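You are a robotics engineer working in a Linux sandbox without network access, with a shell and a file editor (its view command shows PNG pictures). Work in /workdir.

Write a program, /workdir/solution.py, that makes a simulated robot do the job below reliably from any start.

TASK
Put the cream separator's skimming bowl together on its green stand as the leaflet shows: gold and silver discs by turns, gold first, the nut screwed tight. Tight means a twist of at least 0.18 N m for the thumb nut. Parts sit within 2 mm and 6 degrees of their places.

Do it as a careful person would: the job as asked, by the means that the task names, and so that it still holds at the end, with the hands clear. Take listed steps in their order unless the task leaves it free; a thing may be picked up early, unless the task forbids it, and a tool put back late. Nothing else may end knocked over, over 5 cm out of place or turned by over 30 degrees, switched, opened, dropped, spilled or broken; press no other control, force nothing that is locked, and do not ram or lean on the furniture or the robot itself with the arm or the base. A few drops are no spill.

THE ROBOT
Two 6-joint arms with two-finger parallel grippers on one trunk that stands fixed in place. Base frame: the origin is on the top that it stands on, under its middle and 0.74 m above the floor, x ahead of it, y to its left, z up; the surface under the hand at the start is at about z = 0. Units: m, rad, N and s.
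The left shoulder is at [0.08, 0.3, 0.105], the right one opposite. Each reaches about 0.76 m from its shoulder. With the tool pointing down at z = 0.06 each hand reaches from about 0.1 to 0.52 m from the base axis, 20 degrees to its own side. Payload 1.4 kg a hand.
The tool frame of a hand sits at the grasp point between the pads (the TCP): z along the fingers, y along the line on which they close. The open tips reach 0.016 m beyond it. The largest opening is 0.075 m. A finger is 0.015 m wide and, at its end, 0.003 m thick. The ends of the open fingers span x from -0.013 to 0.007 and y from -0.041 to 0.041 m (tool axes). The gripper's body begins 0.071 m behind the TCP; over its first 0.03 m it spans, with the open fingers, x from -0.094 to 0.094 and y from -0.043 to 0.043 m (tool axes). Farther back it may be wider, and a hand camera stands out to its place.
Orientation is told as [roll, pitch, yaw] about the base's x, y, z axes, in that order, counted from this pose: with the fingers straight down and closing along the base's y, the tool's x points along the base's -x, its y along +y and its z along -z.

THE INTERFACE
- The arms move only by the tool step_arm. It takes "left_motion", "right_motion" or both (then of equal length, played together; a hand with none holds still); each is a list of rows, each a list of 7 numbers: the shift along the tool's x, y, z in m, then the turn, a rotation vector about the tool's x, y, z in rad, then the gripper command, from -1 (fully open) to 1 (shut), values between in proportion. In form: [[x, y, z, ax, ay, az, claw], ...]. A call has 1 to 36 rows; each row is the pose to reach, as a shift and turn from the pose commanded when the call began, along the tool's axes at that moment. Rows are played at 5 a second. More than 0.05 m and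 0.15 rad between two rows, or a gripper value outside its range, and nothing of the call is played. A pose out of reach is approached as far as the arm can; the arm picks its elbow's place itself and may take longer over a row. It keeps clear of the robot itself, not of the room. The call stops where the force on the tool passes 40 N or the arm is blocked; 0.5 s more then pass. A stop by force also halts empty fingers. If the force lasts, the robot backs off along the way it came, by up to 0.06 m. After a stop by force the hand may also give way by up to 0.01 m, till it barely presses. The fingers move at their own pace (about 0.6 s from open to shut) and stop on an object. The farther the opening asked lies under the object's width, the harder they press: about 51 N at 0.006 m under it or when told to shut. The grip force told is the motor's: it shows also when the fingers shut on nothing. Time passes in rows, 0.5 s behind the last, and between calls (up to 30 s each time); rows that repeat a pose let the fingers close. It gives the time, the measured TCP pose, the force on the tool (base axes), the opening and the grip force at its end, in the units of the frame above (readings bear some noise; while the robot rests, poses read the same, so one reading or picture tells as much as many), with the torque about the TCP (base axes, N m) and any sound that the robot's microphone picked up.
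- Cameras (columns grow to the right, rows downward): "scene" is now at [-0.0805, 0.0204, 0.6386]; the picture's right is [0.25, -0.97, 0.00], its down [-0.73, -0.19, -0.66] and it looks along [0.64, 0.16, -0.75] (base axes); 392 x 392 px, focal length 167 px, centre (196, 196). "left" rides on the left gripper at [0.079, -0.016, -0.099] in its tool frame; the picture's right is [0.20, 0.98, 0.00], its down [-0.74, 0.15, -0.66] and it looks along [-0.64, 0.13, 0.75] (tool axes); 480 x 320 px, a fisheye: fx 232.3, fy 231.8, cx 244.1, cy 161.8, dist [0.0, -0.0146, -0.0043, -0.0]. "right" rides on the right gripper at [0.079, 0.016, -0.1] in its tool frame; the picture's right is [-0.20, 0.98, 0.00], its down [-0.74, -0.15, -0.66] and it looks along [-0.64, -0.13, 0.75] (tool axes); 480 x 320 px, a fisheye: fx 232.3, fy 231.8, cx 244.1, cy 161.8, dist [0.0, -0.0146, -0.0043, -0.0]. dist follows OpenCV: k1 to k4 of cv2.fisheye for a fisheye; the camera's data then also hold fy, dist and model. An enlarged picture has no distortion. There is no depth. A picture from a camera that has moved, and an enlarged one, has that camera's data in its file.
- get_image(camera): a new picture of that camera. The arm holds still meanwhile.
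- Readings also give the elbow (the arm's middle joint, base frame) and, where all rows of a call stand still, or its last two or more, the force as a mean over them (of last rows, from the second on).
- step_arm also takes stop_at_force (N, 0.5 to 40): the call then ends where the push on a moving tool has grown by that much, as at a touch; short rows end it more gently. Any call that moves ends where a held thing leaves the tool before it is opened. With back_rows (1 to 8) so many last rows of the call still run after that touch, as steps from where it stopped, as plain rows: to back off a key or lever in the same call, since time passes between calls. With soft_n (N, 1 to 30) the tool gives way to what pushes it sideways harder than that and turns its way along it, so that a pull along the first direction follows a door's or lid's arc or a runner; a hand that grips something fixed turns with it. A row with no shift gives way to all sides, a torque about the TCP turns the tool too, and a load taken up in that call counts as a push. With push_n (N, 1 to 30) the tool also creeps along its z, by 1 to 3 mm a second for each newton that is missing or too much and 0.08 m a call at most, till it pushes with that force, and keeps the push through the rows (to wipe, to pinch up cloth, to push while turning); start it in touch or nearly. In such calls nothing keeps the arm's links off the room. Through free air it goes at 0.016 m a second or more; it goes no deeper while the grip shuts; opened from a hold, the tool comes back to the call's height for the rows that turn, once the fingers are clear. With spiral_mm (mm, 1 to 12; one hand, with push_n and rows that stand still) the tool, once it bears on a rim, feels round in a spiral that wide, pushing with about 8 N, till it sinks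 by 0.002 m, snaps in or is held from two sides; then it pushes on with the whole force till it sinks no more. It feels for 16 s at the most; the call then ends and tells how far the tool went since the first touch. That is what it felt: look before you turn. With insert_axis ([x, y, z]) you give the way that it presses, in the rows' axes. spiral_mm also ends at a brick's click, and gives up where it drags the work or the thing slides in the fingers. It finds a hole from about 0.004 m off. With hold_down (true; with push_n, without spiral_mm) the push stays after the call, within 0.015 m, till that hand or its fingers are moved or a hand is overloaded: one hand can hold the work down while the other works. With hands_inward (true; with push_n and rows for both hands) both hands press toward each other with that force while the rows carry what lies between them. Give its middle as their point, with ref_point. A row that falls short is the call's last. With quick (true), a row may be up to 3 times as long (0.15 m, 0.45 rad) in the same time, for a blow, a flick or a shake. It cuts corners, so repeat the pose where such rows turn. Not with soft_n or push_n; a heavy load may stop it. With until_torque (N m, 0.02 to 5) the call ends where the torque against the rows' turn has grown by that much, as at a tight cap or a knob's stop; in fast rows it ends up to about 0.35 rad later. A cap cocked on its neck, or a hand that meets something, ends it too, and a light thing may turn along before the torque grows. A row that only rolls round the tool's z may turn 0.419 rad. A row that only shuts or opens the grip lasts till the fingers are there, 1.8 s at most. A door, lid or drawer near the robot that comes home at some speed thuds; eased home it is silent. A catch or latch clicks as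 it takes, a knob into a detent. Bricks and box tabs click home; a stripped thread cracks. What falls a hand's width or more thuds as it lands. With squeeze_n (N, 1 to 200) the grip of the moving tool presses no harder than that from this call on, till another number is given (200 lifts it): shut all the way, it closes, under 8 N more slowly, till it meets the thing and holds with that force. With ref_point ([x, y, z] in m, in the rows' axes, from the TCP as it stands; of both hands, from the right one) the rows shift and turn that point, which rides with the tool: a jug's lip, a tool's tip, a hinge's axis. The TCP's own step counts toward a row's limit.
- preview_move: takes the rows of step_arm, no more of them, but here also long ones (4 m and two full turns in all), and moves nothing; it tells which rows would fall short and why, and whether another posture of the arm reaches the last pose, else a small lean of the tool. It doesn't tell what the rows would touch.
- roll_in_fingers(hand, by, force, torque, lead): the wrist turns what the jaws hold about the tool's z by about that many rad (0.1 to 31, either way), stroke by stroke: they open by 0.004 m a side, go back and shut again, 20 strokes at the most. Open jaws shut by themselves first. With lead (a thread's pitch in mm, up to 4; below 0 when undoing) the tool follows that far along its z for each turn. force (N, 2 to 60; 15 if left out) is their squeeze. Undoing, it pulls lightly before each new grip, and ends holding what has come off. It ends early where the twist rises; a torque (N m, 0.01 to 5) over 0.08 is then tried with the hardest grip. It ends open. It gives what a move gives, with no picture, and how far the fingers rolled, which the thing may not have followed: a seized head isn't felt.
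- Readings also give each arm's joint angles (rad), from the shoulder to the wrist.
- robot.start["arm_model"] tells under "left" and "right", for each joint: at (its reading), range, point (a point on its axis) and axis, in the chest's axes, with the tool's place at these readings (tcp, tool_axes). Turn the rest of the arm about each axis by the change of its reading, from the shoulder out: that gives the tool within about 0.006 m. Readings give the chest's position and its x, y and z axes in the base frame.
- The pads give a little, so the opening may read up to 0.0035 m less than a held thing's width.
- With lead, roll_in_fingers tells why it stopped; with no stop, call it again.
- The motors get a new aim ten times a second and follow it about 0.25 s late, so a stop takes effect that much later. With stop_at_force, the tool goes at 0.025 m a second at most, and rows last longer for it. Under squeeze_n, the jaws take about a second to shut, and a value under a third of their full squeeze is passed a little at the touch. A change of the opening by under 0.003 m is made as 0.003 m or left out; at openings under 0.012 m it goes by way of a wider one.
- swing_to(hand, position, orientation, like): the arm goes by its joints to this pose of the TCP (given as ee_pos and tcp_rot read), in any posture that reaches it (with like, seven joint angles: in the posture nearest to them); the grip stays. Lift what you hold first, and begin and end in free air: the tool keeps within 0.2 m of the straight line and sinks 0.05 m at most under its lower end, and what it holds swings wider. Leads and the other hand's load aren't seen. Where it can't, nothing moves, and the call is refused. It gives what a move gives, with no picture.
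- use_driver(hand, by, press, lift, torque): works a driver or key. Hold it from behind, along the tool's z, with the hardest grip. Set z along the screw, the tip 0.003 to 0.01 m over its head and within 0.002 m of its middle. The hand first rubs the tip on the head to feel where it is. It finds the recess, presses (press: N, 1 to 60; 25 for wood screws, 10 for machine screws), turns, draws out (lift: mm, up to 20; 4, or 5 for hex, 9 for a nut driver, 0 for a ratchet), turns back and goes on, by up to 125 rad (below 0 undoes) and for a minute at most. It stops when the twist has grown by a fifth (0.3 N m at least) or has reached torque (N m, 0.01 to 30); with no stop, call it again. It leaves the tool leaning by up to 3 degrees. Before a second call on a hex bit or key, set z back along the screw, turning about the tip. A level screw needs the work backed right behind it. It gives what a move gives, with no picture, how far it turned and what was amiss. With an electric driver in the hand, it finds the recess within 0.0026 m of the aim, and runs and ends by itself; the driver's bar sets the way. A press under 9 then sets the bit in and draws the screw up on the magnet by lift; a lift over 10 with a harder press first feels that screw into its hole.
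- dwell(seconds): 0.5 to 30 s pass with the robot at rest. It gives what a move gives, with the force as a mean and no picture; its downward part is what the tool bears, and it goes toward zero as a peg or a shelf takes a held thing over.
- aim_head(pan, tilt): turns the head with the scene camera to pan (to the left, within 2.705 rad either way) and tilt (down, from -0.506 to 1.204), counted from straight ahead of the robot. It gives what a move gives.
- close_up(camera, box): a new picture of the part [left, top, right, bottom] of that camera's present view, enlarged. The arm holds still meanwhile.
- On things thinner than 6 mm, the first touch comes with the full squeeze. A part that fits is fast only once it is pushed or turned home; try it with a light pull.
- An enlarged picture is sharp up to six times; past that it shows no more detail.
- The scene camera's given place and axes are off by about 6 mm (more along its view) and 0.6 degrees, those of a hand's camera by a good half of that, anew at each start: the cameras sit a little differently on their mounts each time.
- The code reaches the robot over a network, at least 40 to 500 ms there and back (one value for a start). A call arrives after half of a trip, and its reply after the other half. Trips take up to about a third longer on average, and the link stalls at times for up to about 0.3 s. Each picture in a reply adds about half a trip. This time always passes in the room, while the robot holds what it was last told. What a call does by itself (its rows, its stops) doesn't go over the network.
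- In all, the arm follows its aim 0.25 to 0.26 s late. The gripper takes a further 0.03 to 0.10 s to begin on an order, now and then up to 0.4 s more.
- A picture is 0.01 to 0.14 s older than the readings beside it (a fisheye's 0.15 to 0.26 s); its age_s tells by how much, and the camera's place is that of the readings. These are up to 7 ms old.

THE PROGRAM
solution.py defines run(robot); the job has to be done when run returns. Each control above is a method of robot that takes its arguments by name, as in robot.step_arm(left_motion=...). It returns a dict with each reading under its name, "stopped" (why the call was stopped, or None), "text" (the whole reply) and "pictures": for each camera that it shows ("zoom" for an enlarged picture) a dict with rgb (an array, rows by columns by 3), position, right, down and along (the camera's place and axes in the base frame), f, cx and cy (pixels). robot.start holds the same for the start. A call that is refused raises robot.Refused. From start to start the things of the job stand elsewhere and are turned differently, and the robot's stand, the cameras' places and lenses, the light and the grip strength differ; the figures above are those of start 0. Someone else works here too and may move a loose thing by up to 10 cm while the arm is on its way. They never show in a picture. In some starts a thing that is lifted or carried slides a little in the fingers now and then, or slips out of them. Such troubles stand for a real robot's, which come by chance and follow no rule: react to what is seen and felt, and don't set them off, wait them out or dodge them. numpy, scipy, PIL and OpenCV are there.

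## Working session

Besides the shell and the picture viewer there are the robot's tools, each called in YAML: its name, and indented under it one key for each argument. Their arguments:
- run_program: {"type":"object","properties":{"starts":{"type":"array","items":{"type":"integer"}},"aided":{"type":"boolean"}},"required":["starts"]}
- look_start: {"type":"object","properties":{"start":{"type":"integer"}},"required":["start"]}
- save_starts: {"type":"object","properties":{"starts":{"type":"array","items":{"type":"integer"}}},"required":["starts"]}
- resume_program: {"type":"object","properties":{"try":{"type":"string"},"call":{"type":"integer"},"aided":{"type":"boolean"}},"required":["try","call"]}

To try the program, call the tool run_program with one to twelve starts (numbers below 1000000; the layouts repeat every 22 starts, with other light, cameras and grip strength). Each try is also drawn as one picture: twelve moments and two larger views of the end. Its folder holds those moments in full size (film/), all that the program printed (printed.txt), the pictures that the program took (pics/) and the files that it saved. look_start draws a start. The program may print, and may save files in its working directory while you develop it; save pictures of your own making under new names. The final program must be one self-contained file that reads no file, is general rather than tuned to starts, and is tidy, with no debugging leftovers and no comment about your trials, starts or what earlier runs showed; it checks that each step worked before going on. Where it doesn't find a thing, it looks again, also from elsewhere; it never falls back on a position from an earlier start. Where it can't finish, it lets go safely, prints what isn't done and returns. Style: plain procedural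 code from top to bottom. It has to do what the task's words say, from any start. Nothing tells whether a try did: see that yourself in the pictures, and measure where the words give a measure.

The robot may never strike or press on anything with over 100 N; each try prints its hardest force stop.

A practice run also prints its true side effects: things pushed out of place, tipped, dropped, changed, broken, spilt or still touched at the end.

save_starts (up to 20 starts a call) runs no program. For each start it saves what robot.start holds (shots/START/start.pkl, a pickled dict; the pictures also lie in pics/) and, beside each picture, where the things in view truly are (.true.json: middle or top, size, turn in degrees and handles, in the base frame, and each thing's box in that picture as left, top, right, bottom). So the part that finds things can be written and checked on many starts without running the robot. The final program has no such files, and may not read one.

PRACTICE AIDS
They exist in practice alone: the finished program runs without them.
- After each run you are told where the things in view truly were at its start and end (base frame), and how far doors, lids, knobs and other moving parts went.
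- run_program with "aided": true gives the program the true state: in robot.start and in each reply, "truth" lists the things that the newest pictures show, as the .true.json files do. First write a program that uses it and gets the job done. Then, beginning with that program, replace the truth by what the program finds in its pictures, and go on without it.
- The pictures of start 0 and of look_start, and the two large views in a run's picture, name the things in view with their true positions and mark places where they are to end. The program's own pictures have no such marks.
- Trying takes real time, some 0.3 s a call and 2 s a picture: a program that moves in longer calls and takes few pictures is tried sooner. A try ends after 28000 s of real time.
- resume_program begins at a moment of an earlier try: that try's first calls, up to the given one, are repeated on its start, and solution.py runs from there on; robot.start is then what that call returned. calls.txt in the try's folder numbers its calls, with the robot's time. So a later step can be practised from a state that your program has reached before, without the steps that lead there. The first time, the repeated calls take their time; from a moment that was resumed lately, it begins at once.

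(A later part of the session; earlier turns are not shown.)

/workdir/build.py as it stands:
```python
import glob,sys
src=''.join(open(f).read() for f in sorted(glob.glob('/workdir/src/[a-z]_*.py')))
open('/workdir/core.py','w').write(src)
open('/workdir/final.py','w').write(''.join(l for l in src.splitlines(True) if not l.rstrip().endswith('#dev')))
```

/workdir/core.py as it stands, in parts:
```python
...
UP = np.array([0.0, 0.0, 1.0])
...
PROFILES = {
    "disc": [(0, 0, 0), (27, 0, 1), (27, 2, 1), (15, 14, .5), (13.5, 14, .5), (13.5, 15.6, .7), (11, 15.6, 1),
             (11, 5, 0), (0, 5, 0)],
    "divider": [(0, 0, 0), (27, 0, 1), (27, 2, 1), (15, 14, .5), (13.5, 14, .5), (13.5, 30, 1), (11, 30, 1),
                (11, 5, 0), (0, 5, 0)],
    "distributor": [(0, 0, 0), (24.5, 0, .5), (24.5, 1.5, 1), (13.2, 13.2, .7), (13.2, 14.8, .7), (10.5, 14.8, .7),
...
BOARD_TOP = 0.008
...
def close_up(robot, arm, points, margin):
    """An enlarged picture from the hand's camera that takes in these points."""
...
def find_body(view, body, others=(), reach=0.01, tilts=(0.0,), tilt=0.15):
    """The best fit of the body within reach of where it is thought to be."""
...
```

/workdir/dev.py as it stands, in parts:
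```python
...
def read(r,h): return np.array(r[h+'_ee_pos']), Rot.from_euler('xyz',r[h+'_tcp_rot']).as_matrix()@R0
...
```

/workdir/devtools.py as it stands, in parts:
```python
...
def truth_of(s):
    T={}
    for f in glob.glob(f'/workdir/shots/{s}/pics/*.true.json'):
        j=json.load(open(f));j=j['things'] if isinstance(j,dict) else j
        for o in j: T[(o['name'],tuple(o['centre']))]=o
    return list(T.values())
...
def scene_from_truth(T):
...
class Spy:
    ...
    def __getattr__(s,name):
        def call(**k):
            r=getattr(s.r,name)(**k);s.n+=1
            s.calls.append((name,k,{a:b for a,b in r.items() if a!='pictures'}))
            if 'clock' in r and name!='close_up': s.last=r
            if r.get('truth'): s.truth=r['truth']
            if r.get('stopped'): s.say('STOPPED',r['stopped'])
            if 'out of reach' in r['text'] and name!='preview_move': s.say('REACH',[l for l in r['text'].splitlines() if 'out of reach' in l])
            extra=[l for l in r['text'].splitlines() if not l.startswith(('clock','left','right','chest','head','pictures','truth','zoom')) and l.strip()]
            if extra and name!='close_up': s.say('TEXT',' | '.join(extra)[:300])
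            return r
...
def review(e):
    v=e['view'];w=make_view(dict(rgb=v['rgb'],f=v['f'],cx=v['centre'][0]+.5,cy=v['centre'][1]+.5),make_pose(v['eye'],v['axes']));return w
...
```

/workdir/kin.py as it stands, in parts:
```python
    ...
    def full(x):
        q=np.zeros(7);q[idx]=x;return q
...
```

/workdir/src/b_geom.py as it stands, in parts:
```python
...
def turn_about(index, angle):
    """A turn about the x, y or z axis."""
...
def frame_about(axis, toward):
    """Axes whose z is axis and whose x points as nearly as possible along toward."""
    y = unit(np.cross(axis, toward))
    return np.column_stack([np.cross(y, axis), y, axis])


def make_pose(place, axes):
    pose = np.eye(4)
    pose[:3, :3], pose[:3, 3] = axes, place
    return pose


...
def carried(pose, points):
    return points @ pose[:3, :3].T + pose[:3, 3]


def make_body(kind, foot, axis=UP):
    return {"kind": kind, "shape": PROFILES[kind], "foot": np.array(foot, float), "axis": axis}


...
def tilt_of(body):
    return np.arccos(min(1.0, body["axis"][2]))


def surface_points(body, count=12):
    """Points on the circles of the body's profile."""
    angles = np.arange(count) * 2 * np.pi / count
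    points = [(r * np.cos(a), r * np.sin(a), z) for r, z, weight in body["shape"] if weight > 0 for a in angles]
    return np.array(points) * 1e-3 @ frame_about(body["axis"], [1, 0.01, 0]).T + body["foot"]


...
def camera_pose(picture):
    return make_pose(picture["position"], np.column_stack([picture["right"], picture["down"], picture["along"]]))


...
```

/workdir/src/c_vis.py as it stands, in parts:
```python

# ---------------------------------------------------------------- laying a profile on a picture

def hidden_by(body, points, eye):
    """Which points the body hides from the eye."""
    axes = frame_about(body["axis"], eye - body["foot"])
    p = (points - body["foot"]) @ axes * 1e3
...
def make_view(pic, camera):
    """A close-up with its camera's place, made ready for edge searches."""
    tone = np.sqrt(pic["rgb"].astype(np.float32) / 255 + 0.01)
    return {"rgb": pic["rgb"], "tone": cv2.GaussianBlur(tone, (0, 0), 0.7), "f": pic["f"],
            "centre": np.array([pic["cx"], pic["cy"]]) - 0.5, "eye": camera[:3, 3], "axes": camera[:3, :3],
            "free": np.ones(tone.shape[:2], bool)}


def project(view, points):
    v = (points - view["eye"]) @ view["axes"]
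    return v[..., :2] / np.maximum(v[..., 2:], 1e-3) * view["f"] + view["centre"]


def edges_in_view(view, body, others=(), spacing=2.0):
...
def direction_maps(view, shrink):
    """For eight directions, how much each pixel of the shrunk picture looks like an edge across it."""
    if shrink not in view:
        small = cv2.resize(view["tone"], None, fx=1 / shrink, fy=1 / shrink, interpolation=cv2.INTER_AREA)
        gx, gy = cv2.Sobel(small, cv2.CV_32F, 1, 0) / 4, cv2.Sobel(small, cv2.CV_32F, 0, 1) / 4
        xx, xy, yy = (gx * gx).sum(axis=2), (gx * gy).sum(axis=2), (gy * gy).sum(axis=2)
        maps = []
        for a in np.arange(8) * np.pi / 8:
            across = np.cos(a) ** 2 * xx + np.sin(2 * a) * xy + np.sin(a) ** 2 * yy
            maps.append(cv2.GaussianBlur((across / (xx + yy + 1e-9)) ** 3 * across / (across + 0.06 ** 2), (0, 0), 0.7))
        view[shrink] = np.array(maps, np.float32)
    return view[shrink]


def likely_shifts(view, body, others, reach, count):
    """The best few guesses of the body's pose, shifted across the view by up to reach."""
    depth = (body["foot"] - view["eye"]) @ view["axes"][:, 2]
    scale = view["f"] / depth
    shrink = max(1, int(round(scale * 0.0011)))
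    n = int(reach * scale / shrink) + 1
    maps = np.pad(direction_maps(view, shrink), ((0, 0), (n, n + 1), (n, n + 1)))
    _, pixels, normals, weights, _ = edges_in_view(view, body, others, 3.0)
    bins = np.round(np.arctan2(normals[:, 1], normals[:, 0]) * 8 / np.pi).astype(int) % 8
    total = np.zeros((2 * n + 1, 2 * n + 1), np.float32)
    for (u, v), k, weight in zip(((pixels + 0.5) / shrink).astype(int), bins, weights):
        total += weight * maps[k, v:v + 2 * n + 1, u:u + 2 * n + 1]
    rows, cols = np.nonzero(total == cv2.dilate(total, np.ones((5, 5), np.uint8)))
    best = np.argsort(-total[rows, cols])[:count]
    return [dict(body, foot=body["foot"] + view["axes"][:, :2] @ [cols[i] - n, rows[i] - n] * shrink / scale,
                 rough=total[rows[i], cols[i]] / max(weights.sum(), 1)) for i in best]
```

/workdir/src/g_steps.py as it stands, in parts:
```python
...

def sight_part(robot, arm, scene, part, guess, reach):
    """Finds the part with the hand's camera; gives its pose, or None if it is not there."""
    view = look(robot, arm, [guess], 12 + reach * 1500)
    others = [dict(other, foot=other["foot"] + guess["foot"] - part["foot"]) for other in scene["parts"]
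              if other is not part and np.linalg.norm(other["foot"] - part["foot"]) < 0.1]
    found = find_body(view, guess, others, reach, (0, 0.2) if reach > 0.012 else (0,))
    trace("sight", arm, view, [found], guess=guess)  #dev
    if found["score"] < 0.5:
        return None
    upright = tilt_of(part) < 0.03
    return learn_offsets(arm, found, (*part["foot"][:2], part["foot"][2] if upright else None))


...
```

View /workdir/tmp/a.png

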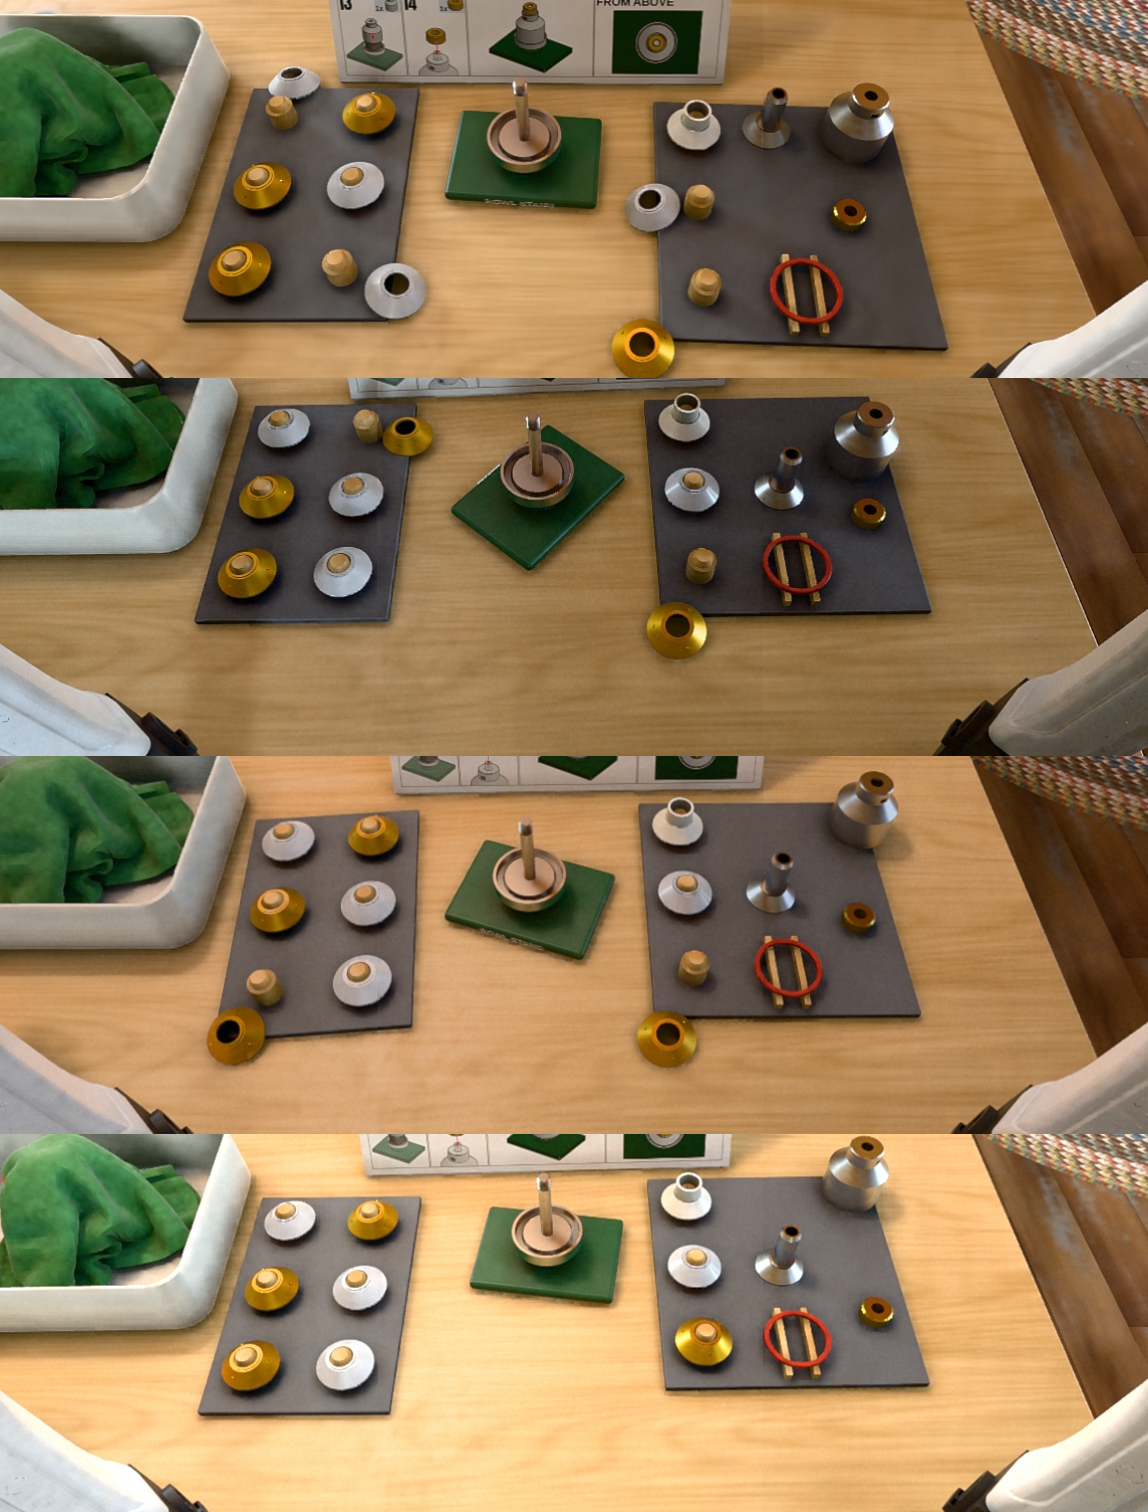

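```bash
cd /workdir && python - <<'E'
import re
p='src/c_vis.py';s=open(p).read()
s=s.replace('''    """For eight directions, how much each pixel of the shrunk picture looks like an edge across it."""''','''    """For eight directions, how much each pixel of the shrunk picture looks like an edge across it; with a border."""''')
s=s.replace("view[shrink] = np.array(maps, np.float32)","view[shrink] = np.pad(np.array(maps, np.float32), ((0, 0), (BORDER, BORDER + 1), (BORDER, BORDER + 1)))")
s=s.replace('''    n = int(reach * scale / shrink) + 1
    maps = np.pad(direction_maps(view, shrink), ((0, 0), (n, n + 1), (n, n + 1)))
''','''    n = min(BORDER, int(reach * scale / shrink) + 1)
    maps = direction_maps(view, shrink)[:, BORDER - n:, BORDER - n:]
''')
s=s.replace('''# ---------------------------------------------------------------- laying a profile on a picture
''','''# ---------------------------------------------------------------- laying a profile on a picture

BORDER = 80

''')
open(p,'w').write(s)
E
cat > src/e_survey.py <<'E'


# ---------------------------------------------------------------- surveying the table

TABLE_MIDDLE = np.array([0.33, 0.0, 0.0])
SURVEY_FOCUS = 750.0

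# The map of the table: its corner, the size of a cell, and the place of every cell.
MAP_CORNER, MAP_CELL = np.array([0.05, -0.6]), 0.002
MAP_PLACES = np.stack(np.mgrid[0:300, 0:600], axis=-1) * MAP_CELL + MAP_CORNER

# The boards with their pegs and with the rails that the ring lies on, and the stand's plate.
BOARDS = [{"size": (0.27, 0.25, BOARD_TOP), "pegs": [(x, 0.086) for x in (-0.09, 0, 0.09)], "rails": [(-0.09, -0.016), (-0.09, 0.008)]},
          {"size": (0.27, 0.18, BOARD_TOP), "pegs": [(x, y) for x in (-0.09, 0, 0.09) for y in (-0.045, 0.045)], "rails": []}]
RAIL_SIZE = (0.085, 0.006, 0.017)
PLATE_SIZE = (0.15, 0.11, 0.01)
ON_PEG = 0.018
WALL_HEIGHT = 0.08


def head_view(robot, target):
    """Six close-ups from the head about the target, joined into one view."""
    first = robot.start["pictures"]["scene"]
    way = target - first["position"]
    robot.aim_head(pan=float(np.arctan2(way[1], way[0])), tilt=float(min(1.2, np.arctan2(-way[2], np.hypot(way[0], way[1])))))
    half, u, v = int(0.26 * first["f"]), int(first["cx"]), int(first["cy"])
    centre = np.round(np.array([3 * half, 2 * half]) * SURVEY_FOCUS / first["f"]) - 4
    rgb = np.zeros((int(2 * centre[1]), int(2 * centre[0]), 3), np.uint8)
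    for left, top in itertools.product((u - 3 * half, u - half, u + half), (v - 2 * half, v)):
        box = [left - 1, top - 1, left + 2 * half + 1, top + 2 * half + 1]
        tile = robot.close_up(camera="scene", box=box)["pictures"]["zoom"]
        scale = SURVEY_FOCUS / tile["f"]
        shift = centre - 0.5 - scale * (np.array([tile["cx"], tile["cy"]]) - 0.5)
        cv2.warpAffine(tile["rgb"], np.c_[np.eye(2) * scale, shift], rgb.shape[1::-1], rgb, cv2.INTER_LINEAR, cv2.BORDER_TRANSPARENT)
    return make_view({"rgb": rgb, "f": SURVEY_FOCUS, "cx": centre[0], "cy": centre[1]}, camera_pose(tile))


def table_map(view, image, height):
    """The image as it would look from straight above, were everything in it at this height."""
    pixels = project(view, np.dstack([MAP_PLACES, np.full(MAP_PLACES.shape[:2], height)]))
    return cv2.remap(image, pixels.astype(np.float32), None, cv2.INTER_LINEAR)


def colour_masks(view):
    """Which pixels are grey or white, which are dark grey, and which are green, judged against the table's wood."""
    rgb = cv2.GaussianBlur(view["rgb"], (0, 0), 1.5).astype(np.float32) + 4
    middle = table_map(view, rgb, 0.0)[30:250, 100:500].reshape(-1, 3)
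    middle = middle[middle[:, 0] > 0]
    wood = np.median(middle[middle[:, 2] / middle[:, 0] < np.percentile(middle[:, 2] / middle[:, 0], 40)], axis=0)
    red, green, blue = (rgb / wood).transpose(2, 0, 1)
    is_green = green > 1.7 * red
    is_grey = (blue > 1.35 * red) & ~is_green
    return [mask.astype(np.float32) for mask in (is_grey, is_grey & (green < 0.8), is_green)]


def find_block(mask, size, yaws):
    """The rectangle of this size whose edge best follows the mask's edge on the map."""
    cells, fits = np.round(np.array(size[1::-1]) / MAP_CELL / 2).astype(int) * 2, []
    for yaw in yaws:
        turning = cv2.getRotationMatrix2D((299.5, 149.5), np.degrees(-yaw), 1) + [[0, 0, 0], [0, 0, 150]]
        turned = cv2.warpAffine(mask, turning, (600, 600))
        inner, whole, outer = (cv2.boxFilter(turned, -1, tuple(int(n) for n in cells + more), normalize=False) for more in (-12, 0, 12))
        _, score, _, at = cv2.minMaxLoc((2 * whole - inner - outer) / (12 * cells.sum()))
        middle = (cv2.invertAffineTransform(turning) @ [at[0] - 0.5, at[1] - 0.5, 1])[::-1] * MAP_CELL + MAP_CORNER
        fits.append({"middle": middle, "yaw": yaw, "size": np.array(size), "score": score})
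    return max(fits, key=lambda fit: fit["score"])


def beyond(block, places):
    """How far these places lie outside the block's outline; below zero inside it."""
    local = (places - block["middle"]) @ turn_about(2, block["yaw"])[:2, :2]
    return (np.abs(local) - block["size"][:2] / 2).max(axis=-1)


def find_furnishings(view):
    """The boards with their pegs and rails, and the stand; None unless all are seen."""
    _, dark, green = (table_map(view, mask, BOARD_TOP) for mask in colour_masks(view))
    scene = {"blocks": [], "pegs": []}
    for board in BOARDS:
        block = find_block(dark, board["size"], np.radians(np.arange(-30, 31)))
        dark = dark * (beyond(block, MAP_PLACES) > 0.004).astype(np.float32)
        pose = make_pose([*block["middle"], BOARD_TOP], turn_about(2, block["yaw"]))
        scene["pegs"] += [make_body("peg", carried(pose, np.array([*peg, 0]))) for peg in board["pegs"]]
        scene["blocks"] += [block] + [dict(block, middle=carried(pose, np.array([*rail, 0]))[:2], size=np.array(RAIL_SIZE))
                                      for rail in board["rails"]]
    plate = find_block(green, PLATE_SIZE, np.radians(np.arange(0, 180, 3)))
    stand = find_body(view, make_body("stand", [*plate["middle"], 0]), (), 0.01, tilt=0.01)
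    scene["blocks"].append(plate)
    scene["stand"] = dict(on_level(view, stand, 0.0), axis=UP)
    return scene if min(block["score"] for block in scene["blocks"]) > 0.35 else None


def on_level(view, body, height):
    """The body moved along the line of sight to this height."""
    ray = body["foot"] - view["eye"]
    return dict(body, foot=view["eye"] + ray * (height - view["eye"][2]) / ray[2])


def resting(scene, part):
    """The part at the height at which it rests on a peg, on the rails, on a board, on an edge or on the table."""
    place, radius = part["foot"][:2], max(r for r, _, _ in part["shape"]) * 1e-3
    if part["kind"] in ("disc", "divider") and any(np.linalg.norm(peg["foot"][:2] - place) < 0.012 for peg in scene["pegs"]):
        return dict(part, foot=np.array([*place, ON_PEG]), axis=UP)
    axis = part["axis"] if tilt_of(part) > 0.08 else UP
    angles = np.arange(36) * np.pi / 18
    rim = (radius - 0.002) * np.c_[np.cos(angles), np.sin(angles), 0 * angles] @ frame_about(axis, [1, 0, 0]).T
    ground = np.max([(beyond(block, place + rim[:, :2]) < 0) * block["size"][2] for block in scene["blocks"]], axis=0)
    if axis is not UP and ground.max() > ground.min():
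        return dict(part, foot=np.array([*place, ground.min() + radius * np.sin(tilt_of(part))]))
    return dict(part, foot=np.array([*place, ground.max()]), axis=UP)


def candidates(view, kind, count):
    """The places on the table that look most like a part of this kind, each with its best fit."""
    guesses, kept = [], []
    for x, y in itertools.product(np.arange(0.14, 0.6, 0.08), np.arange(-0.44, 0.45, 0.08)):
        body = make_body(kind, [x, y, 0.01])
        if len(edges_in_view(view, body, (), 3.0)[0]) > 20:
            guesses += [on_level(view, guess, 0.01) for guess in likely_shifts(view, body, (), 0.042, 3)]
    for guess in sorted(guesses, key=lambda guess: -guess["rough"]):
        if len(kept) < count and all(np.linalg.norm(guess["foot"] - other["foot"]) > 0.02 for other in kept):
            kept.append(guess)
    return [find_body(view, guess, (), 0.008, (0, 0.2)) for guess in kept]


def cone_colour(view, body):
    """The usual colour of the body's outside, up to the height of a disc's neck."""
    (r0, z0, _), (r1, z1, _) = body["shape"][2:4]
    circles = [(r0 + (r1 - r0) * s + 0.3, z0 + (z1 - z0) * s + 0.3, 1) for s in (0.25, 0.5, 0.75)]
    points = surface_points(dict(body, shape=circles), 36)
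    pixels = project(view, points[~hidden_by(body, points, view["eye"])])
    colours = cv2.remap(view["rgb"], pixels[None].astype(np.float32), None, cv2.INTER_LINEAR, borderMode=cv2.BORDER_REPLICATE)
    return np.median(colours[0], axis=0) + 1
E
python build.py && cat > tmp/sv1.py <<'E'
import sys;sys.path.insert(0,'/workdir')
from devtools import *
from multiprocessing import Pool
P=pickle.load(open('tmp/panos.pkl','rb'))
def job(s):
    cv2.setNumThreads(1)
    t=time.time();v=review(P[s]);T=scene_from_truth(truth_of(s));S=find_furnishings(v);o=[]
    if S is None: return f'{s} none',None
    o.append(f'== {s} t{time.time()-t:.1f} stand {np.round((S["stand"]["foot"]-T["stand"]["foot"])[:2]*1e3)} {S["stand"]["score"]:.2f}')
    for b in S['blocks']:
        if b['size'][1]>.01:
            q=[q for q in T['blocks'] if abs(q['size'][1]-b['size'][1])<.01][0];o[-1]+=f' | {np.round((b["middle"]-q["middle"])*1e3)} {(np.degrees(b["yaw"]-q["yaw"])+90)%180-90:.0f} {b["score"]:.2f}'
    C={k:candidates(v,k,16 if k=='disc' else 5) for k in('disc','divider','distributor','hood','nut','ring')}
    for k,c in C.items():
        l=[]
        for b in sorted(c,key=lambda b:-b['score']):
            f=on_level(v,b,.012)['foot'];q=min(T['parts']+T['pegs']+[T['stand']],key=lambda q:np.linalg.norm(q['foot'][:2]-f[:2])+.01*(q['kind']=='peg'));d=np.linalg.norm(q['foot'][:2]-f[:2])
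            l.append(f"{b['score']:.2f}{'*' if q['kind']==k and d<.025 else q['kind'][:4] if d<.04 else '-'}")
        o.append(f'  {k[:4]} '+' '.join(l))
    o[0]+=f' t{time.time()-t:.1f}'
    return '\n'.join(o),(S,C)
if __name__=='__main__':
    with Pool(4) as p: R=p.map(job,list(P))
    print('\n'.join(r[0] for r in R));pickle.dump(dict(zip(P,[r[1] for r in R])),open('tmp/cands.pkl','wb'))
E
nproc; time python tmp/sv1.py
```

```text
2
== 1 t2.1 stand [ 6. 10.] 0.80 | [5. 6.] 0 0.65 | [ 3. 15.] 0 0.63 | [ 6. 10.] 1 0.64 t12.2
  disc 0.75* 0.75* 0.75* 0.73* 0.72* 0.72* 0.72* 0.68divi 0.65* 0.62dist 0.58- 0.55ring 0.49stan 0.47- 0.45- 0.38-
  divi 0.85* 0.67disc 0.67disc 0.64disc 0.56disc
  dist 0.72* 0.56disc 0.55disc 0.51disc 0.47disc
  hood 0.76* 0.46divi 0.45ring 0.45- 0.42disc
  nut 0.82* 0.64divi 0.62disc 0.58disc 0.58disc
  ring 0.75* 0.58stan 0.44disc 0.42disc 0.41disc
== 2 t2.7 stand [21. -1.] 0.79 | [18. -7.] -2 0.54 | [24.  5.] 0 0.56 | [19.  0.] 1 0.42 t13.8
  disc 0.77disc 0.77* 0.77disc 0.76disc 0.76* 0.72* 0.72disc 0.72disc 0.61divi 0.59- 0.59dist 0.56ring 0.44peg 0.42stan 0.42nut 0.38peg
  divi 0.85* 0.65disc 0.61disc 0.60disc 0.57disc
  dist 0.64* 0.62divi 0.51disc 0.46disc 0.40disc
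  hood 0.68* 0.45ring 0.43divi 0.39disc 0.32-
  nut 0.82* 0.63peg 0.60peg 0.55disc 0.52disc
  ring 0.79* 0.60- 0.47disc 0.42disc 0.41disc
== 4 t2.7 stand [-0.  2.] 0.85 | [0. 3.] 0 0.75 | [-1.  1.] 0 0.78 | [-2.  3.] -1 0.46 t14.0
  disc 0.78* 0.78* 0.77* 0.77* 0.76* 0.76* 0.76* 0.75* 0.71divi 0.60dist 0.59ring 0.57- 0.55stan 0.46ring 0.46- 0.42nut
  divi 0.90* 0.70disc 0.65disc 0.63disc 0.61disc
  dist 0.69* 0.57divi 0.55disc 0.50disc 0.50disc
  hood 0.78* 0.61- 0.56- 0.47stan 0.45divi
  nut 0.89* 0.71divi 0.64peg 0.63disc 0.62disc
  ring 0.81* 0.61stan 0.54disc 0.44disc 0.44disc
== 5 t2.7 stand [6. 3.] 0.81 | [ 8. -0.] 1 0.69 | [2. 3.] 0 0.71 | [5. 2.] -1 0.69 t13.5
  disc 0.79* 0.79* 0.78* 0.78* 0.78* 0.76* 0.74* 0.72* 0.69divi 0.65dist 0.59ring 0.58stan 0.54- 0.54- 0.37peg 0.35nut
  divi 0.86* 0.64disc 0.61disc 0.57disc 0.55disc
  dist 0.71* 0.54divi 0.54- 0.51disc 0.49disc
  hood 0.75* 0.53- 0.47divi 0.40divi 0.30disc
  nut 0.78* 0.68divi 0.62disc 0.61peg 0.58disc
  ring 0.79* 0.56stan 0.50disc 0.44disc 0.42disc
== 6 t2.6 stand [-2.  3.] 0.80 | [-2.  5.] 1 0.66 | [-4.  1.] 0 0.71 | [-3.  3.] 1 0.54 t14.0
  disc 0.77* 0.75* 0.74* 0.73* 0.73* 0.73* 0.71* 0.70* 0.63dist 0.57divi 0.54hood 0.54stan 0.49ring 0.48- 0.48- 0.35peg
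  divi 0.75* 0.69disc 0.67disc 0.59disc 0.58disc
  dist 0.70* 0.59disc 0.50disc 0.49disc 0.46disc
  hood 0.76* 0.57- 0.56- 0.52- 0.52-
  nut 0.77* 0.67divi 0.63disc 0.60disc 0.59disc
  ring 0.74* 0.61stan 0.50disc 0.44disc 0.40disc
== 7 t2.5 stand [-15.  -0.] 0.76 | [-14.   1.] -1 0.66 | [-17.  -1.] 0 0.68 | [-15.  -0.] 1 0.56 t14.2
  disc 0.77* 0.76* 0.74* 0.73* 0.73* 0.71* 0.70* 0.69* 0.66divi 0.58dist 0.57ring 0.53stan 0.51- 0.44peg 0.42peg 0.33nut
  divi 0.86* 0.70disc 0.63disc 0.59disc 0.52disc
  dist 0.76* 0.67- 0.58disc 0.54divi 0.49disc
  hood 0.70* 0.55- 0.54- 0.47ring 0.42disc
  nut 0.80* 0.67divi 0.64peg 0.60peg 0.59disc
  ring 0.78* 0.60stan 0.53disc 0.45disc 0.44disc
8 none
== 9 t2.5 stand [-4.  1.] 0.81 | [-2.  5.] 0 0.63 | [-2. -3.] 0 0.72 | [-2.  1.] 1 0.48 t14.3
  disc 0.79* 0.78* 0.78* 0.77* 0.76* 0.75* 0.72* 0.69divi 0.68* 0.63- 0.60ring 0.54- 0.53stan 0.49ring 0.45peg 0.35nut
  divi 0.88* 0.67disc 0.63disc 0.61disc 0.59disc
  dist 0.66* 0.55disc 0.54disc 0.53disc 0.53disc
  hood 0.67* 0.55- 0.55- 0.44ring 0.43-
  nut 0.88* 0.68divi 0.63peg 0.62disc 0.59disc
  ring 0.84* 0.62stan 0.52disc 0.45disc 0.42disc
== 10 t2.3 stand [-9.  3.] 0.83 | [-10.   4.] 1 0.66 | [-12.   2.] 0 0.66 | [-8.  3.] -1 0.63 t13.9
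  disc 0.79* 0.79* 0.78* 0.77* 0.77* 0.76* 0.75* 0.75* 0.65divi 0.65dist 0.58- 0.54ring 0.51stan 0.51- 0.39peg 0.35nut
  divi 0.87* 0.71disc 0.67disc 0.65disc 0.61disc
  dist 0.76* 0.61disc 0.59disc 0.52disc 0.51disc
  hood 0.74* 0.60- 0.58- 0.49- 0.34disc
  nut 0.89* 0.64divi 0.62disc 0.61disc 0.55disc
  ring 0.78* 0.60stan 0.50disc 0.44disc 0.41disc
== 11 t2.6 stand [-4. -5.] 0.78 | [-2. -3.] 0 0.70 | [-5. -9.] 1 0.69 | [-3. -0.] 0 0.35 t11.0
  disc 0.77* 0.76* 0.74* 0.74* 0.72* 0.71* 0.71* 0.70* 0.68divi 0.60dist 0.59* 0.58ring 0.53stan 0.46- 0.42ring 0.41-
  divi 0.83* 0.65disc 0.60disc 0.60disc 0.58disc
  dist 0.63* 0.53divi 0.52disc 0.51disc 0.44disc
  hood 0.73* 0.57- 0.52- 0.42divi 0.38disc
  nut 0.84* 0.65divi 0.60disc 0.59disc 0.59disc
  ring 0.78* 0.60stan 0.48disc 0.47disc 0.43disc
== 12 t2.5 stand [-9. -3.] 0.82 | [-10.   3.] -1 0.58 | [-4. -9.] -1 0.58 | [-6. -1.] -1 0.54 t10.2
  disc 0.78* 0.77* 0.75* 0.74* 0.73* 0.73* 0.69divi 0.66* 0.63* 0.54hood 0.54ring 0.53dist 0.52stan 0.50- 0.45- 0.38peg
  divi 0.86* 0.67disc 0.63disc 0.60disc 0.57disc
  dist 0.73* 0.55divi 0.54disc 0.54disc 0.45-
  hood 0.77* 0.60- 0.56- 0.55- 0.46-
  nut 0.87* 0.67divi 0.62peg 0.60disc 0.54disc
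  ring 0.77* 0.61stan 0.52disc 0.48disc 0.42disc
== 15 t2.3 stand [ 1. 12.] 0.78 | [-2.  8.] 0 0.72 | [ 0. 15.] 0 0.76 | [-1. 13.] 1 0.43 t10.1
  disc 0.77* 0.76* 0.74* 0.74* 0.73* 0.71* 0.69* 0.66* 0.64divi 0.57ring 0.52hood 0.51stan 0.46peg 0.42- 0.41peg 0.35peg
  divi 0.84* 0.65disc 0.65disc 0.57disc 0.57disc
  dist 0.65* 0.57disc 0.52disc 0.50disc 0.44disc
  hood 0.77* 0.55- 0.44- 0.43ring 0.37disc
  nut 0.79* 0.66divi 0.63peg 0.63peg 0.63disc
  ring 0.82* 0.61stan 0.52disc 0.50disc 0.45disc
real	0m39.297s
user	1m15.566s
sys	0m0.894s
```

```bash
cd /workdir && python - <<'E'
from devtools import *
P=pickle.load(open('tmp/panos.pkl','rb'));ims=[]
for s in(8,11,2,15):
    v=review(P[s]);g,d,gr=colour_masks(v)
    m=(np.dstack([d,gr,g])*255).astype(np.uint8)
    ims.append(np.hstack([table_map(v,v['rgb'],.008)[::-1,::-1],table_map(v,m,.008)[::-1,::-1]]))
    T=scene_from_truth(truth_of(s));b=T['blocks'][-1];o=table_map(v,v['rgb'],.008)
    print(s,np.percentile(o[(beyond(b,MAP_PLACES)<-.005)&(np.linalg.norm(MAP_PLACES-b['middle'],axis=2)>.06)],[25,50],axis=0),np.median(o[100:120,280:300].reshape(-1,3),axis=0))
cv2.imwrite('tmp/a.png',np.vstack(ims)[...,::-1])
E
```

```text
8 [[60. 80. 48.]
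 [72. 86. 54.]] [210. 159. 106.]
11 [[ 66.  103.   59. ]
 [ 83.5 111.   69.5]] [255. 213. 144.]
2 [[57. 84. 45.]
 [80. 92. 54.]] [226. 178. 119.]
15 [[56. 93. 59.]
 [73. 99. 67.]] [234. 193. 138.]
```

View /workdir/tmp/a.png

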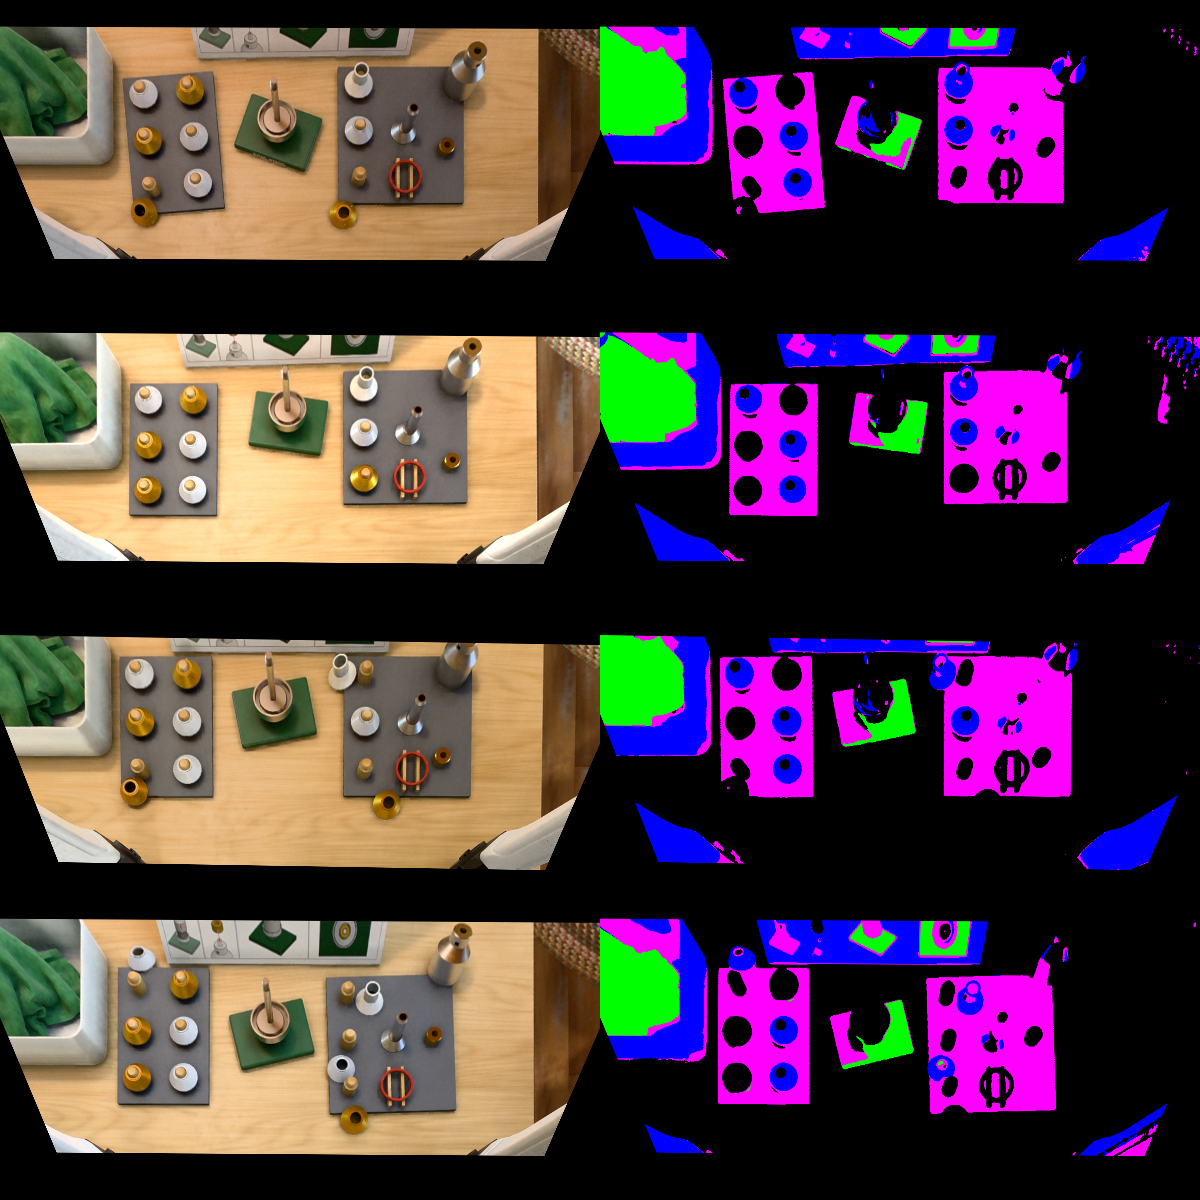

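```bash
cd /workdir && python - <<'E'
p='src/e_survey.py';s=open(p).read()
s=s.replace("    is_green = green > 1.7 * red\n","    is_green = (green > 1.25 * red) & (green ** 2 > 1.25 * red * blue)\n")
a=s.index("def find_furnishings");b=s.index("def on_level")
s=s[:a]+'''def find_furnishings(view):
    """The boards with their pegs and rails, the stand, and how far each cell of the map is from the big things
    round about; None unless the boards and the stand are seen."""
    grey, dark, green = (table_map(view, mask, BOARD_TOP) for mask in colour_masks(view))
    scene = {"blocks": [], "pegs": []}
    for board in BOARDS:
        block = find_block(dark, board["size"], np.radians(np.arange(-30, 31)))
        dark[beyond(block, MAP_PLACES) < 0.004] = 0
        pose = make_pose([*block["middle"], BOARD_TOP], turn_about(2, block["yaw"]))
        scene["pegs"] += [make_body("peg", carried(pose, np.array([*peg, 0]))) for peg in board["pegs"]]
        scene["blocks"] += [block] + [dict(block, middle=carried(pose, np.array([*rail, 0]))[:2], size=np.array(RAIL_SIZE))
                                      for rail in board["rails"]]
    plate = find_block(green, PLATE_SIZE, np.radians(np.arange(0, 180, 3)))
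    stand = find_body(view, make_body("stand", [*plate["middle"], 0]), (), 0.01, tilt=0.01)
    scene["blocks"].append(plate)
    scene["stand"] = dict(on_level(view, stand, 0.0), axis=UP)
    foreign = (grey + green > 0.5) & (np.min([beyond(block, MAP_PLACES) for block in scene["blocks"]], axis=0) > 0.006)
    big = cv2.morphologyEx(foreign.astype(np.uint8), cv2.MORPH_OPEN, np.ones((33, 33), np.uint8))
    scene["room"] = np.minimum(cv2.distanceTransform(1 - big, cv2.DIST_L2, 5) * MAP_CELL, 1)
    return scene if min(block["score"] for block in scene["blocks"]) > 0.35 else None


def room_at(scene, places):
    cells = np.clip(np.round((places[..., :2] - MAP_CORNER) / MAP_CELL).astype(int), 0, np.array(MAP_PLACES.shape[:2]) - 1)
    return scene["room"][cells[..., 0], cells[..., 1]]


'''+s[b:]
a=s.index("def resting")
s=s[:a]+'''def radius_of(body):
    return max(r for r, _, _ in PROFILES[body["kind"]]) * 1e-3


def apart(one, other):
    return np.linalg.norm(one["foot"][:2] - other["foot"][:2])


def resting(scene, part):
    """The part at the height at which it rests on a peg, on the rails, on a board, on an edge or on the table."""
    place, radius = part["foot"][:2], radius_of(part)
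    if part["kind"] in ("disc", "divider") and any(apart(peg, part) < 0.015 for peg in scene["pegs"]):
        return dict(part, foot=np.array([*place, ON_PEG]), axis=UP)
    angles = np.arange(72) * np.pi / 36
    rim = place + (radius - 0.002) * np.c_[np.cos(angles), np.sin(angles)]
    ground = np.max([(beyond(block, rim) < 0) * block["size"][2] for block in scene["blocks"]], axis=0)
    if tilt_of(part) > 0.08 and ground.max() > ground.min():
        return dict(part, foot=np.array([*place, ground.min() + radius * np.sin(tilt_of(part))]))
    return dict(part, foot=np.array([*place, ground.max()]), axis=UP)


def candidates(view, scene, kind, count):
    """The places on the table that look most like a part of this kind, each with its best fit."""
    guesses, kept = [], []
    for x, y in itertools.product(np.arange(0.14, 0.6, 0.08), np.arange(-0.44, 0.45, 0.08)):
        body = make_body(kind, [x, y, 0.01])
        if len(edges_in_view(view, body, (), 3.0)[0]) > 20:
            guesses += [on_level(view, guess, 0.01) for guess in likely_shifts(view, body, (), 0.042, 3)]
    for guess in sorted(guesses, key=lambda guess: -guess["rough"]):
        if len(kept) < count and room_at(scene, guess["foot"]) > 0 and all(apart(guess, other) > 0.02 for other in kept):
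            kept.append(guess)
    return [find_body(view, guess, (), 0.008, (0, 0.2)) for guess in kept]


def metal_of(view, disc):
    """Whether the disc's cone is gold or silver."""
    points = surface_points(dict(disc, shape=[(24.3, 5.3, 1), (21.3, 8.3, 1), (18.3, 11.3, 1)]), 36)
    pixels = project(view, points[~hidden_by(disc, points, view["eye"])])[None].astype(np.float32)
    red, _, blue = cv2.remap(view["rgb"], pixels, None, cv2.INTER_LINEAR, borderMode=cv2.BORDER_REPLICATE)[0].T + 1.0
    return "gold" if np.median(blue / red) < 0.55 else "silver"


def find_parts(view, scene, wanted):
    """The parts of the wanted kinds that lie about, the clearest first, no two in one place."""
    fits = [fit for kind in sorted(set(wanted)) for fit in candidates(view, scene, kind, wanted.count(kind) * 3 // 2 + 4)]
    parts, wanted = [], list(wanted)
    for fit in sorted(fits, key=lambda fit: -fit["score"]):
        part = resting(scene, on_level(view, fit, 0.012))
        part = resting(scene, on_level(view, fit, part["foot"][2]))
        others = parts + [scene["stand"]] + (scene["pegs"] if part["foot"][2] != ON_PEG else [])
        if fit["score"] > 0.52 and fit["kind"] in wanted and all(apart(part, other) > 0.75 * max(radius_of(part), radius_of(other)) for other in others):
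            wanted.remove(fit["kind"])
            parts.append(dict(part, metal=metal_of(view, fit) if fit["kind"] == "disc" else None))
    return parts
'''
open(p,'w').write(s)
E
python build.py && cat > tmp/sv2.py <<'E'
import sys;sys.path.insert(0,'/workdir')
from devtools import *
from multiprocessing import Pool
P=pickle.load(open('tmp/panos.pkl','rb'))
W=['ring','distributor']+['disc']*8+['divider','hood','nut']
def job(s):
    cv2.setNumThreads(1)
    t=time.time();v=review(P[s]);T=scene_from_truth(truth_of(s%22));S=find_furnishings(v);o=[]
    if S is None: return f'{s} none',None
    S['parts']=find_parts(v,S,W);d0=(S["stand"]["foot"]-T["stand"]["foot"])
    o.append(f'== {s} t{time.time()-t:.1f} n{len(S["parts"])} stand {np.round(d0[:2]*1e3)} '+' '.join('%.2f'%b['score'] for b in S['blocks'] if b['size'][1]>.01))
    for b in S['parts']:
        q=min(T['parts'],key=lambda q:apart(q,b));d=(b['foot']-q['foot']-d0)*1e3;e=np.degrees(np.linalg.norm(b['axis']-q['axis']))
        bad=q['kind']!=b['kind'] or q['colour']!=b['metal']
        if bad or abs(d[2])>1.5 or e>3 or np.linalg.norm(d)>13 or b['score']<.64 or room_at(S,b['foot'])<.06: o.append(f"   {'BAD' if bad else ''} {b['kind']} {b['score']:.2f} d{np.round(d)} z{q['foot'][2]*1e3:.0f} tilt {np.degrees(tilt_of(q)):.0f}/{np.degrees(tilt_of(b)):.0f} err {e:.0f} room {room_at(S,b['foot'])*1e3:.0f}")
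    return '\n'.join(o),S
if __name__=='__main__':
    with Pool(2) as p: R=p.map(job,list(P))
    print('\n'.join(r[0] for r in R));pickle.dump(dict(zip(P,[r[1] for r in R])),open('tmp/scenes.pkl','wb'))
E
time python tmp/sv2.py
```

```text
multiprocessing.pool.RemoteTraceback: 
"""
Traceback (most recent call last):
  File "/workdir/tmp/sv2.py", line 10, in job
    S['parts']=find_parts(v,S,W);d0=(S["stand"]["foot"]-T["stand"]["foot"])
               ~~~~~~~~~~^^^^^^^
  File "/workdir/core.py", line 670, in find_parts
    part = resting(scene, on_level(view, fit, 0.012))
TypeError: resting() takes 1 positional argument but 2 were given
"""

The above exception was the direct cause of the following exception:

Traceback (most recent call last):
  File "/workdir/tmp/sv2.py", line 18, in <module>
    with Pool(2) as p: R=p.map(job,list(P))
                         ~~~~~^^^^^^^^^^^^^
TypeError: resting() takes 1 positional argument but 2 were given

real	0m19.631s
user	0m37.418s
sys	0m0.514s
```

```bash
cd /workdir && python - <<'E'
p='src/g_steps.py';s=open(p).read()
a=s.index("def resting");b=s.index("def sight_part")
open(p,'w').write(s[:a]+s[b:])
E
python build.py; time python tmp/sv2.py
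```

```text
== 1 t6.2 n13 stand [ 6. 10.] 0.65 0.63 0.67
    disc 0.73 d[2. 3. 0.] z18 tilt 0/0 err 0 room 56
    disc 0.65 d[ 5.  7. -0.] z7 tilt 15/15 err 1 room 46
== 2 t5.8 n13 stand [21. -1.] 0.54 0.56 0.66
== 4 t6.0 n13 stand [-0.  2.] 0.75 0.78 0.73
== 5 t5.8 n13 stand [6. 3.] 0.69 0.71 0.68
    disc 0.79 d[-2. -3.  0.] z5 tilt 10/10 err 4 room 311
== 6 t5.9 n13 stand [-2.  3.] 0.66 0.71 0.58
    disc 0.75 d[ 2. -1. -0.] z5 tilt 11/11 err 3 room 291
    disc 0.73 d[-1. -1.  0.] z18 tilt 0/0 err 0 room 52
== 7 t6.0 n13 stand [-15.  -0.] 0.66 0.69 0.67
    disc 0.74 d[ 2. -1.  0.] z4 tilt 9/9 err 3 room 311
    disc 0.73 d[ 1. -1. -0.] z7 tilt 14/14 err 5 room 119
== 8 t5.8 n13 stand [3. 0.] 0.75 0.73 0.69
    disc 0.64 d[-3.  1.  1.] z7 tilt 14/15 err 3 room 128
    distributor 0.63 d[ 1. -3.  0.] z8 tilt 0/0 err 0 room 584
== 9 t5.9 n13 stand [-4.  1.] 0.63 0.72 0.62
== 10 t5.9 n13 stand [-9.  3.] 0.66 0.66 0.67
    disc 0.78 d[-1. -1. -0.] z5 tilt 10/10 err 5 room 330
    disc 0.77 d[-1.  0.  0.] z18 tilt 0/0 err 0 room 52
    disc 0.76 d[-0.  1.  0.] z18 tilt 0/0 err 0 room 52
== 11 t6.1 n13 stand [-4. -5.] 0.70 0.69 0.60
    distributor 0.63 d[4. 3. 0.] z8 tilt 0/0 err 0 room 404
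== 12 t5.7 n13 stand [-9. -3.] 0.58 0.58 0.64
    disc 0.75 d[-0. -5.  0.] z18 tilt 0/0 err 0 room 58
    disc 0.66 d[ 5. -7.  0.] z7 tilt 14/15 err 8 room 94
    disc 0.63 d[ 0. -7.  0.] z8 tilt 0/0 err 0 room 56
== 15 t5.6 n13 stand [ 1. 11.] 0.72 0.76 0.69
    hood 0.77 d[ 0. -2.  0.] z5 tilt 10/11 err 4 room 215
    disc 0.71 d[1. 2. 0.] z18 tilt 0/0 err 0 room 54
    disc 0.69 d[ 3.  4. -0.] z5 tilt 11/11 err 0 room 54
real	0m36.378s
user	1m10.477s
sys	0m0.528s
```

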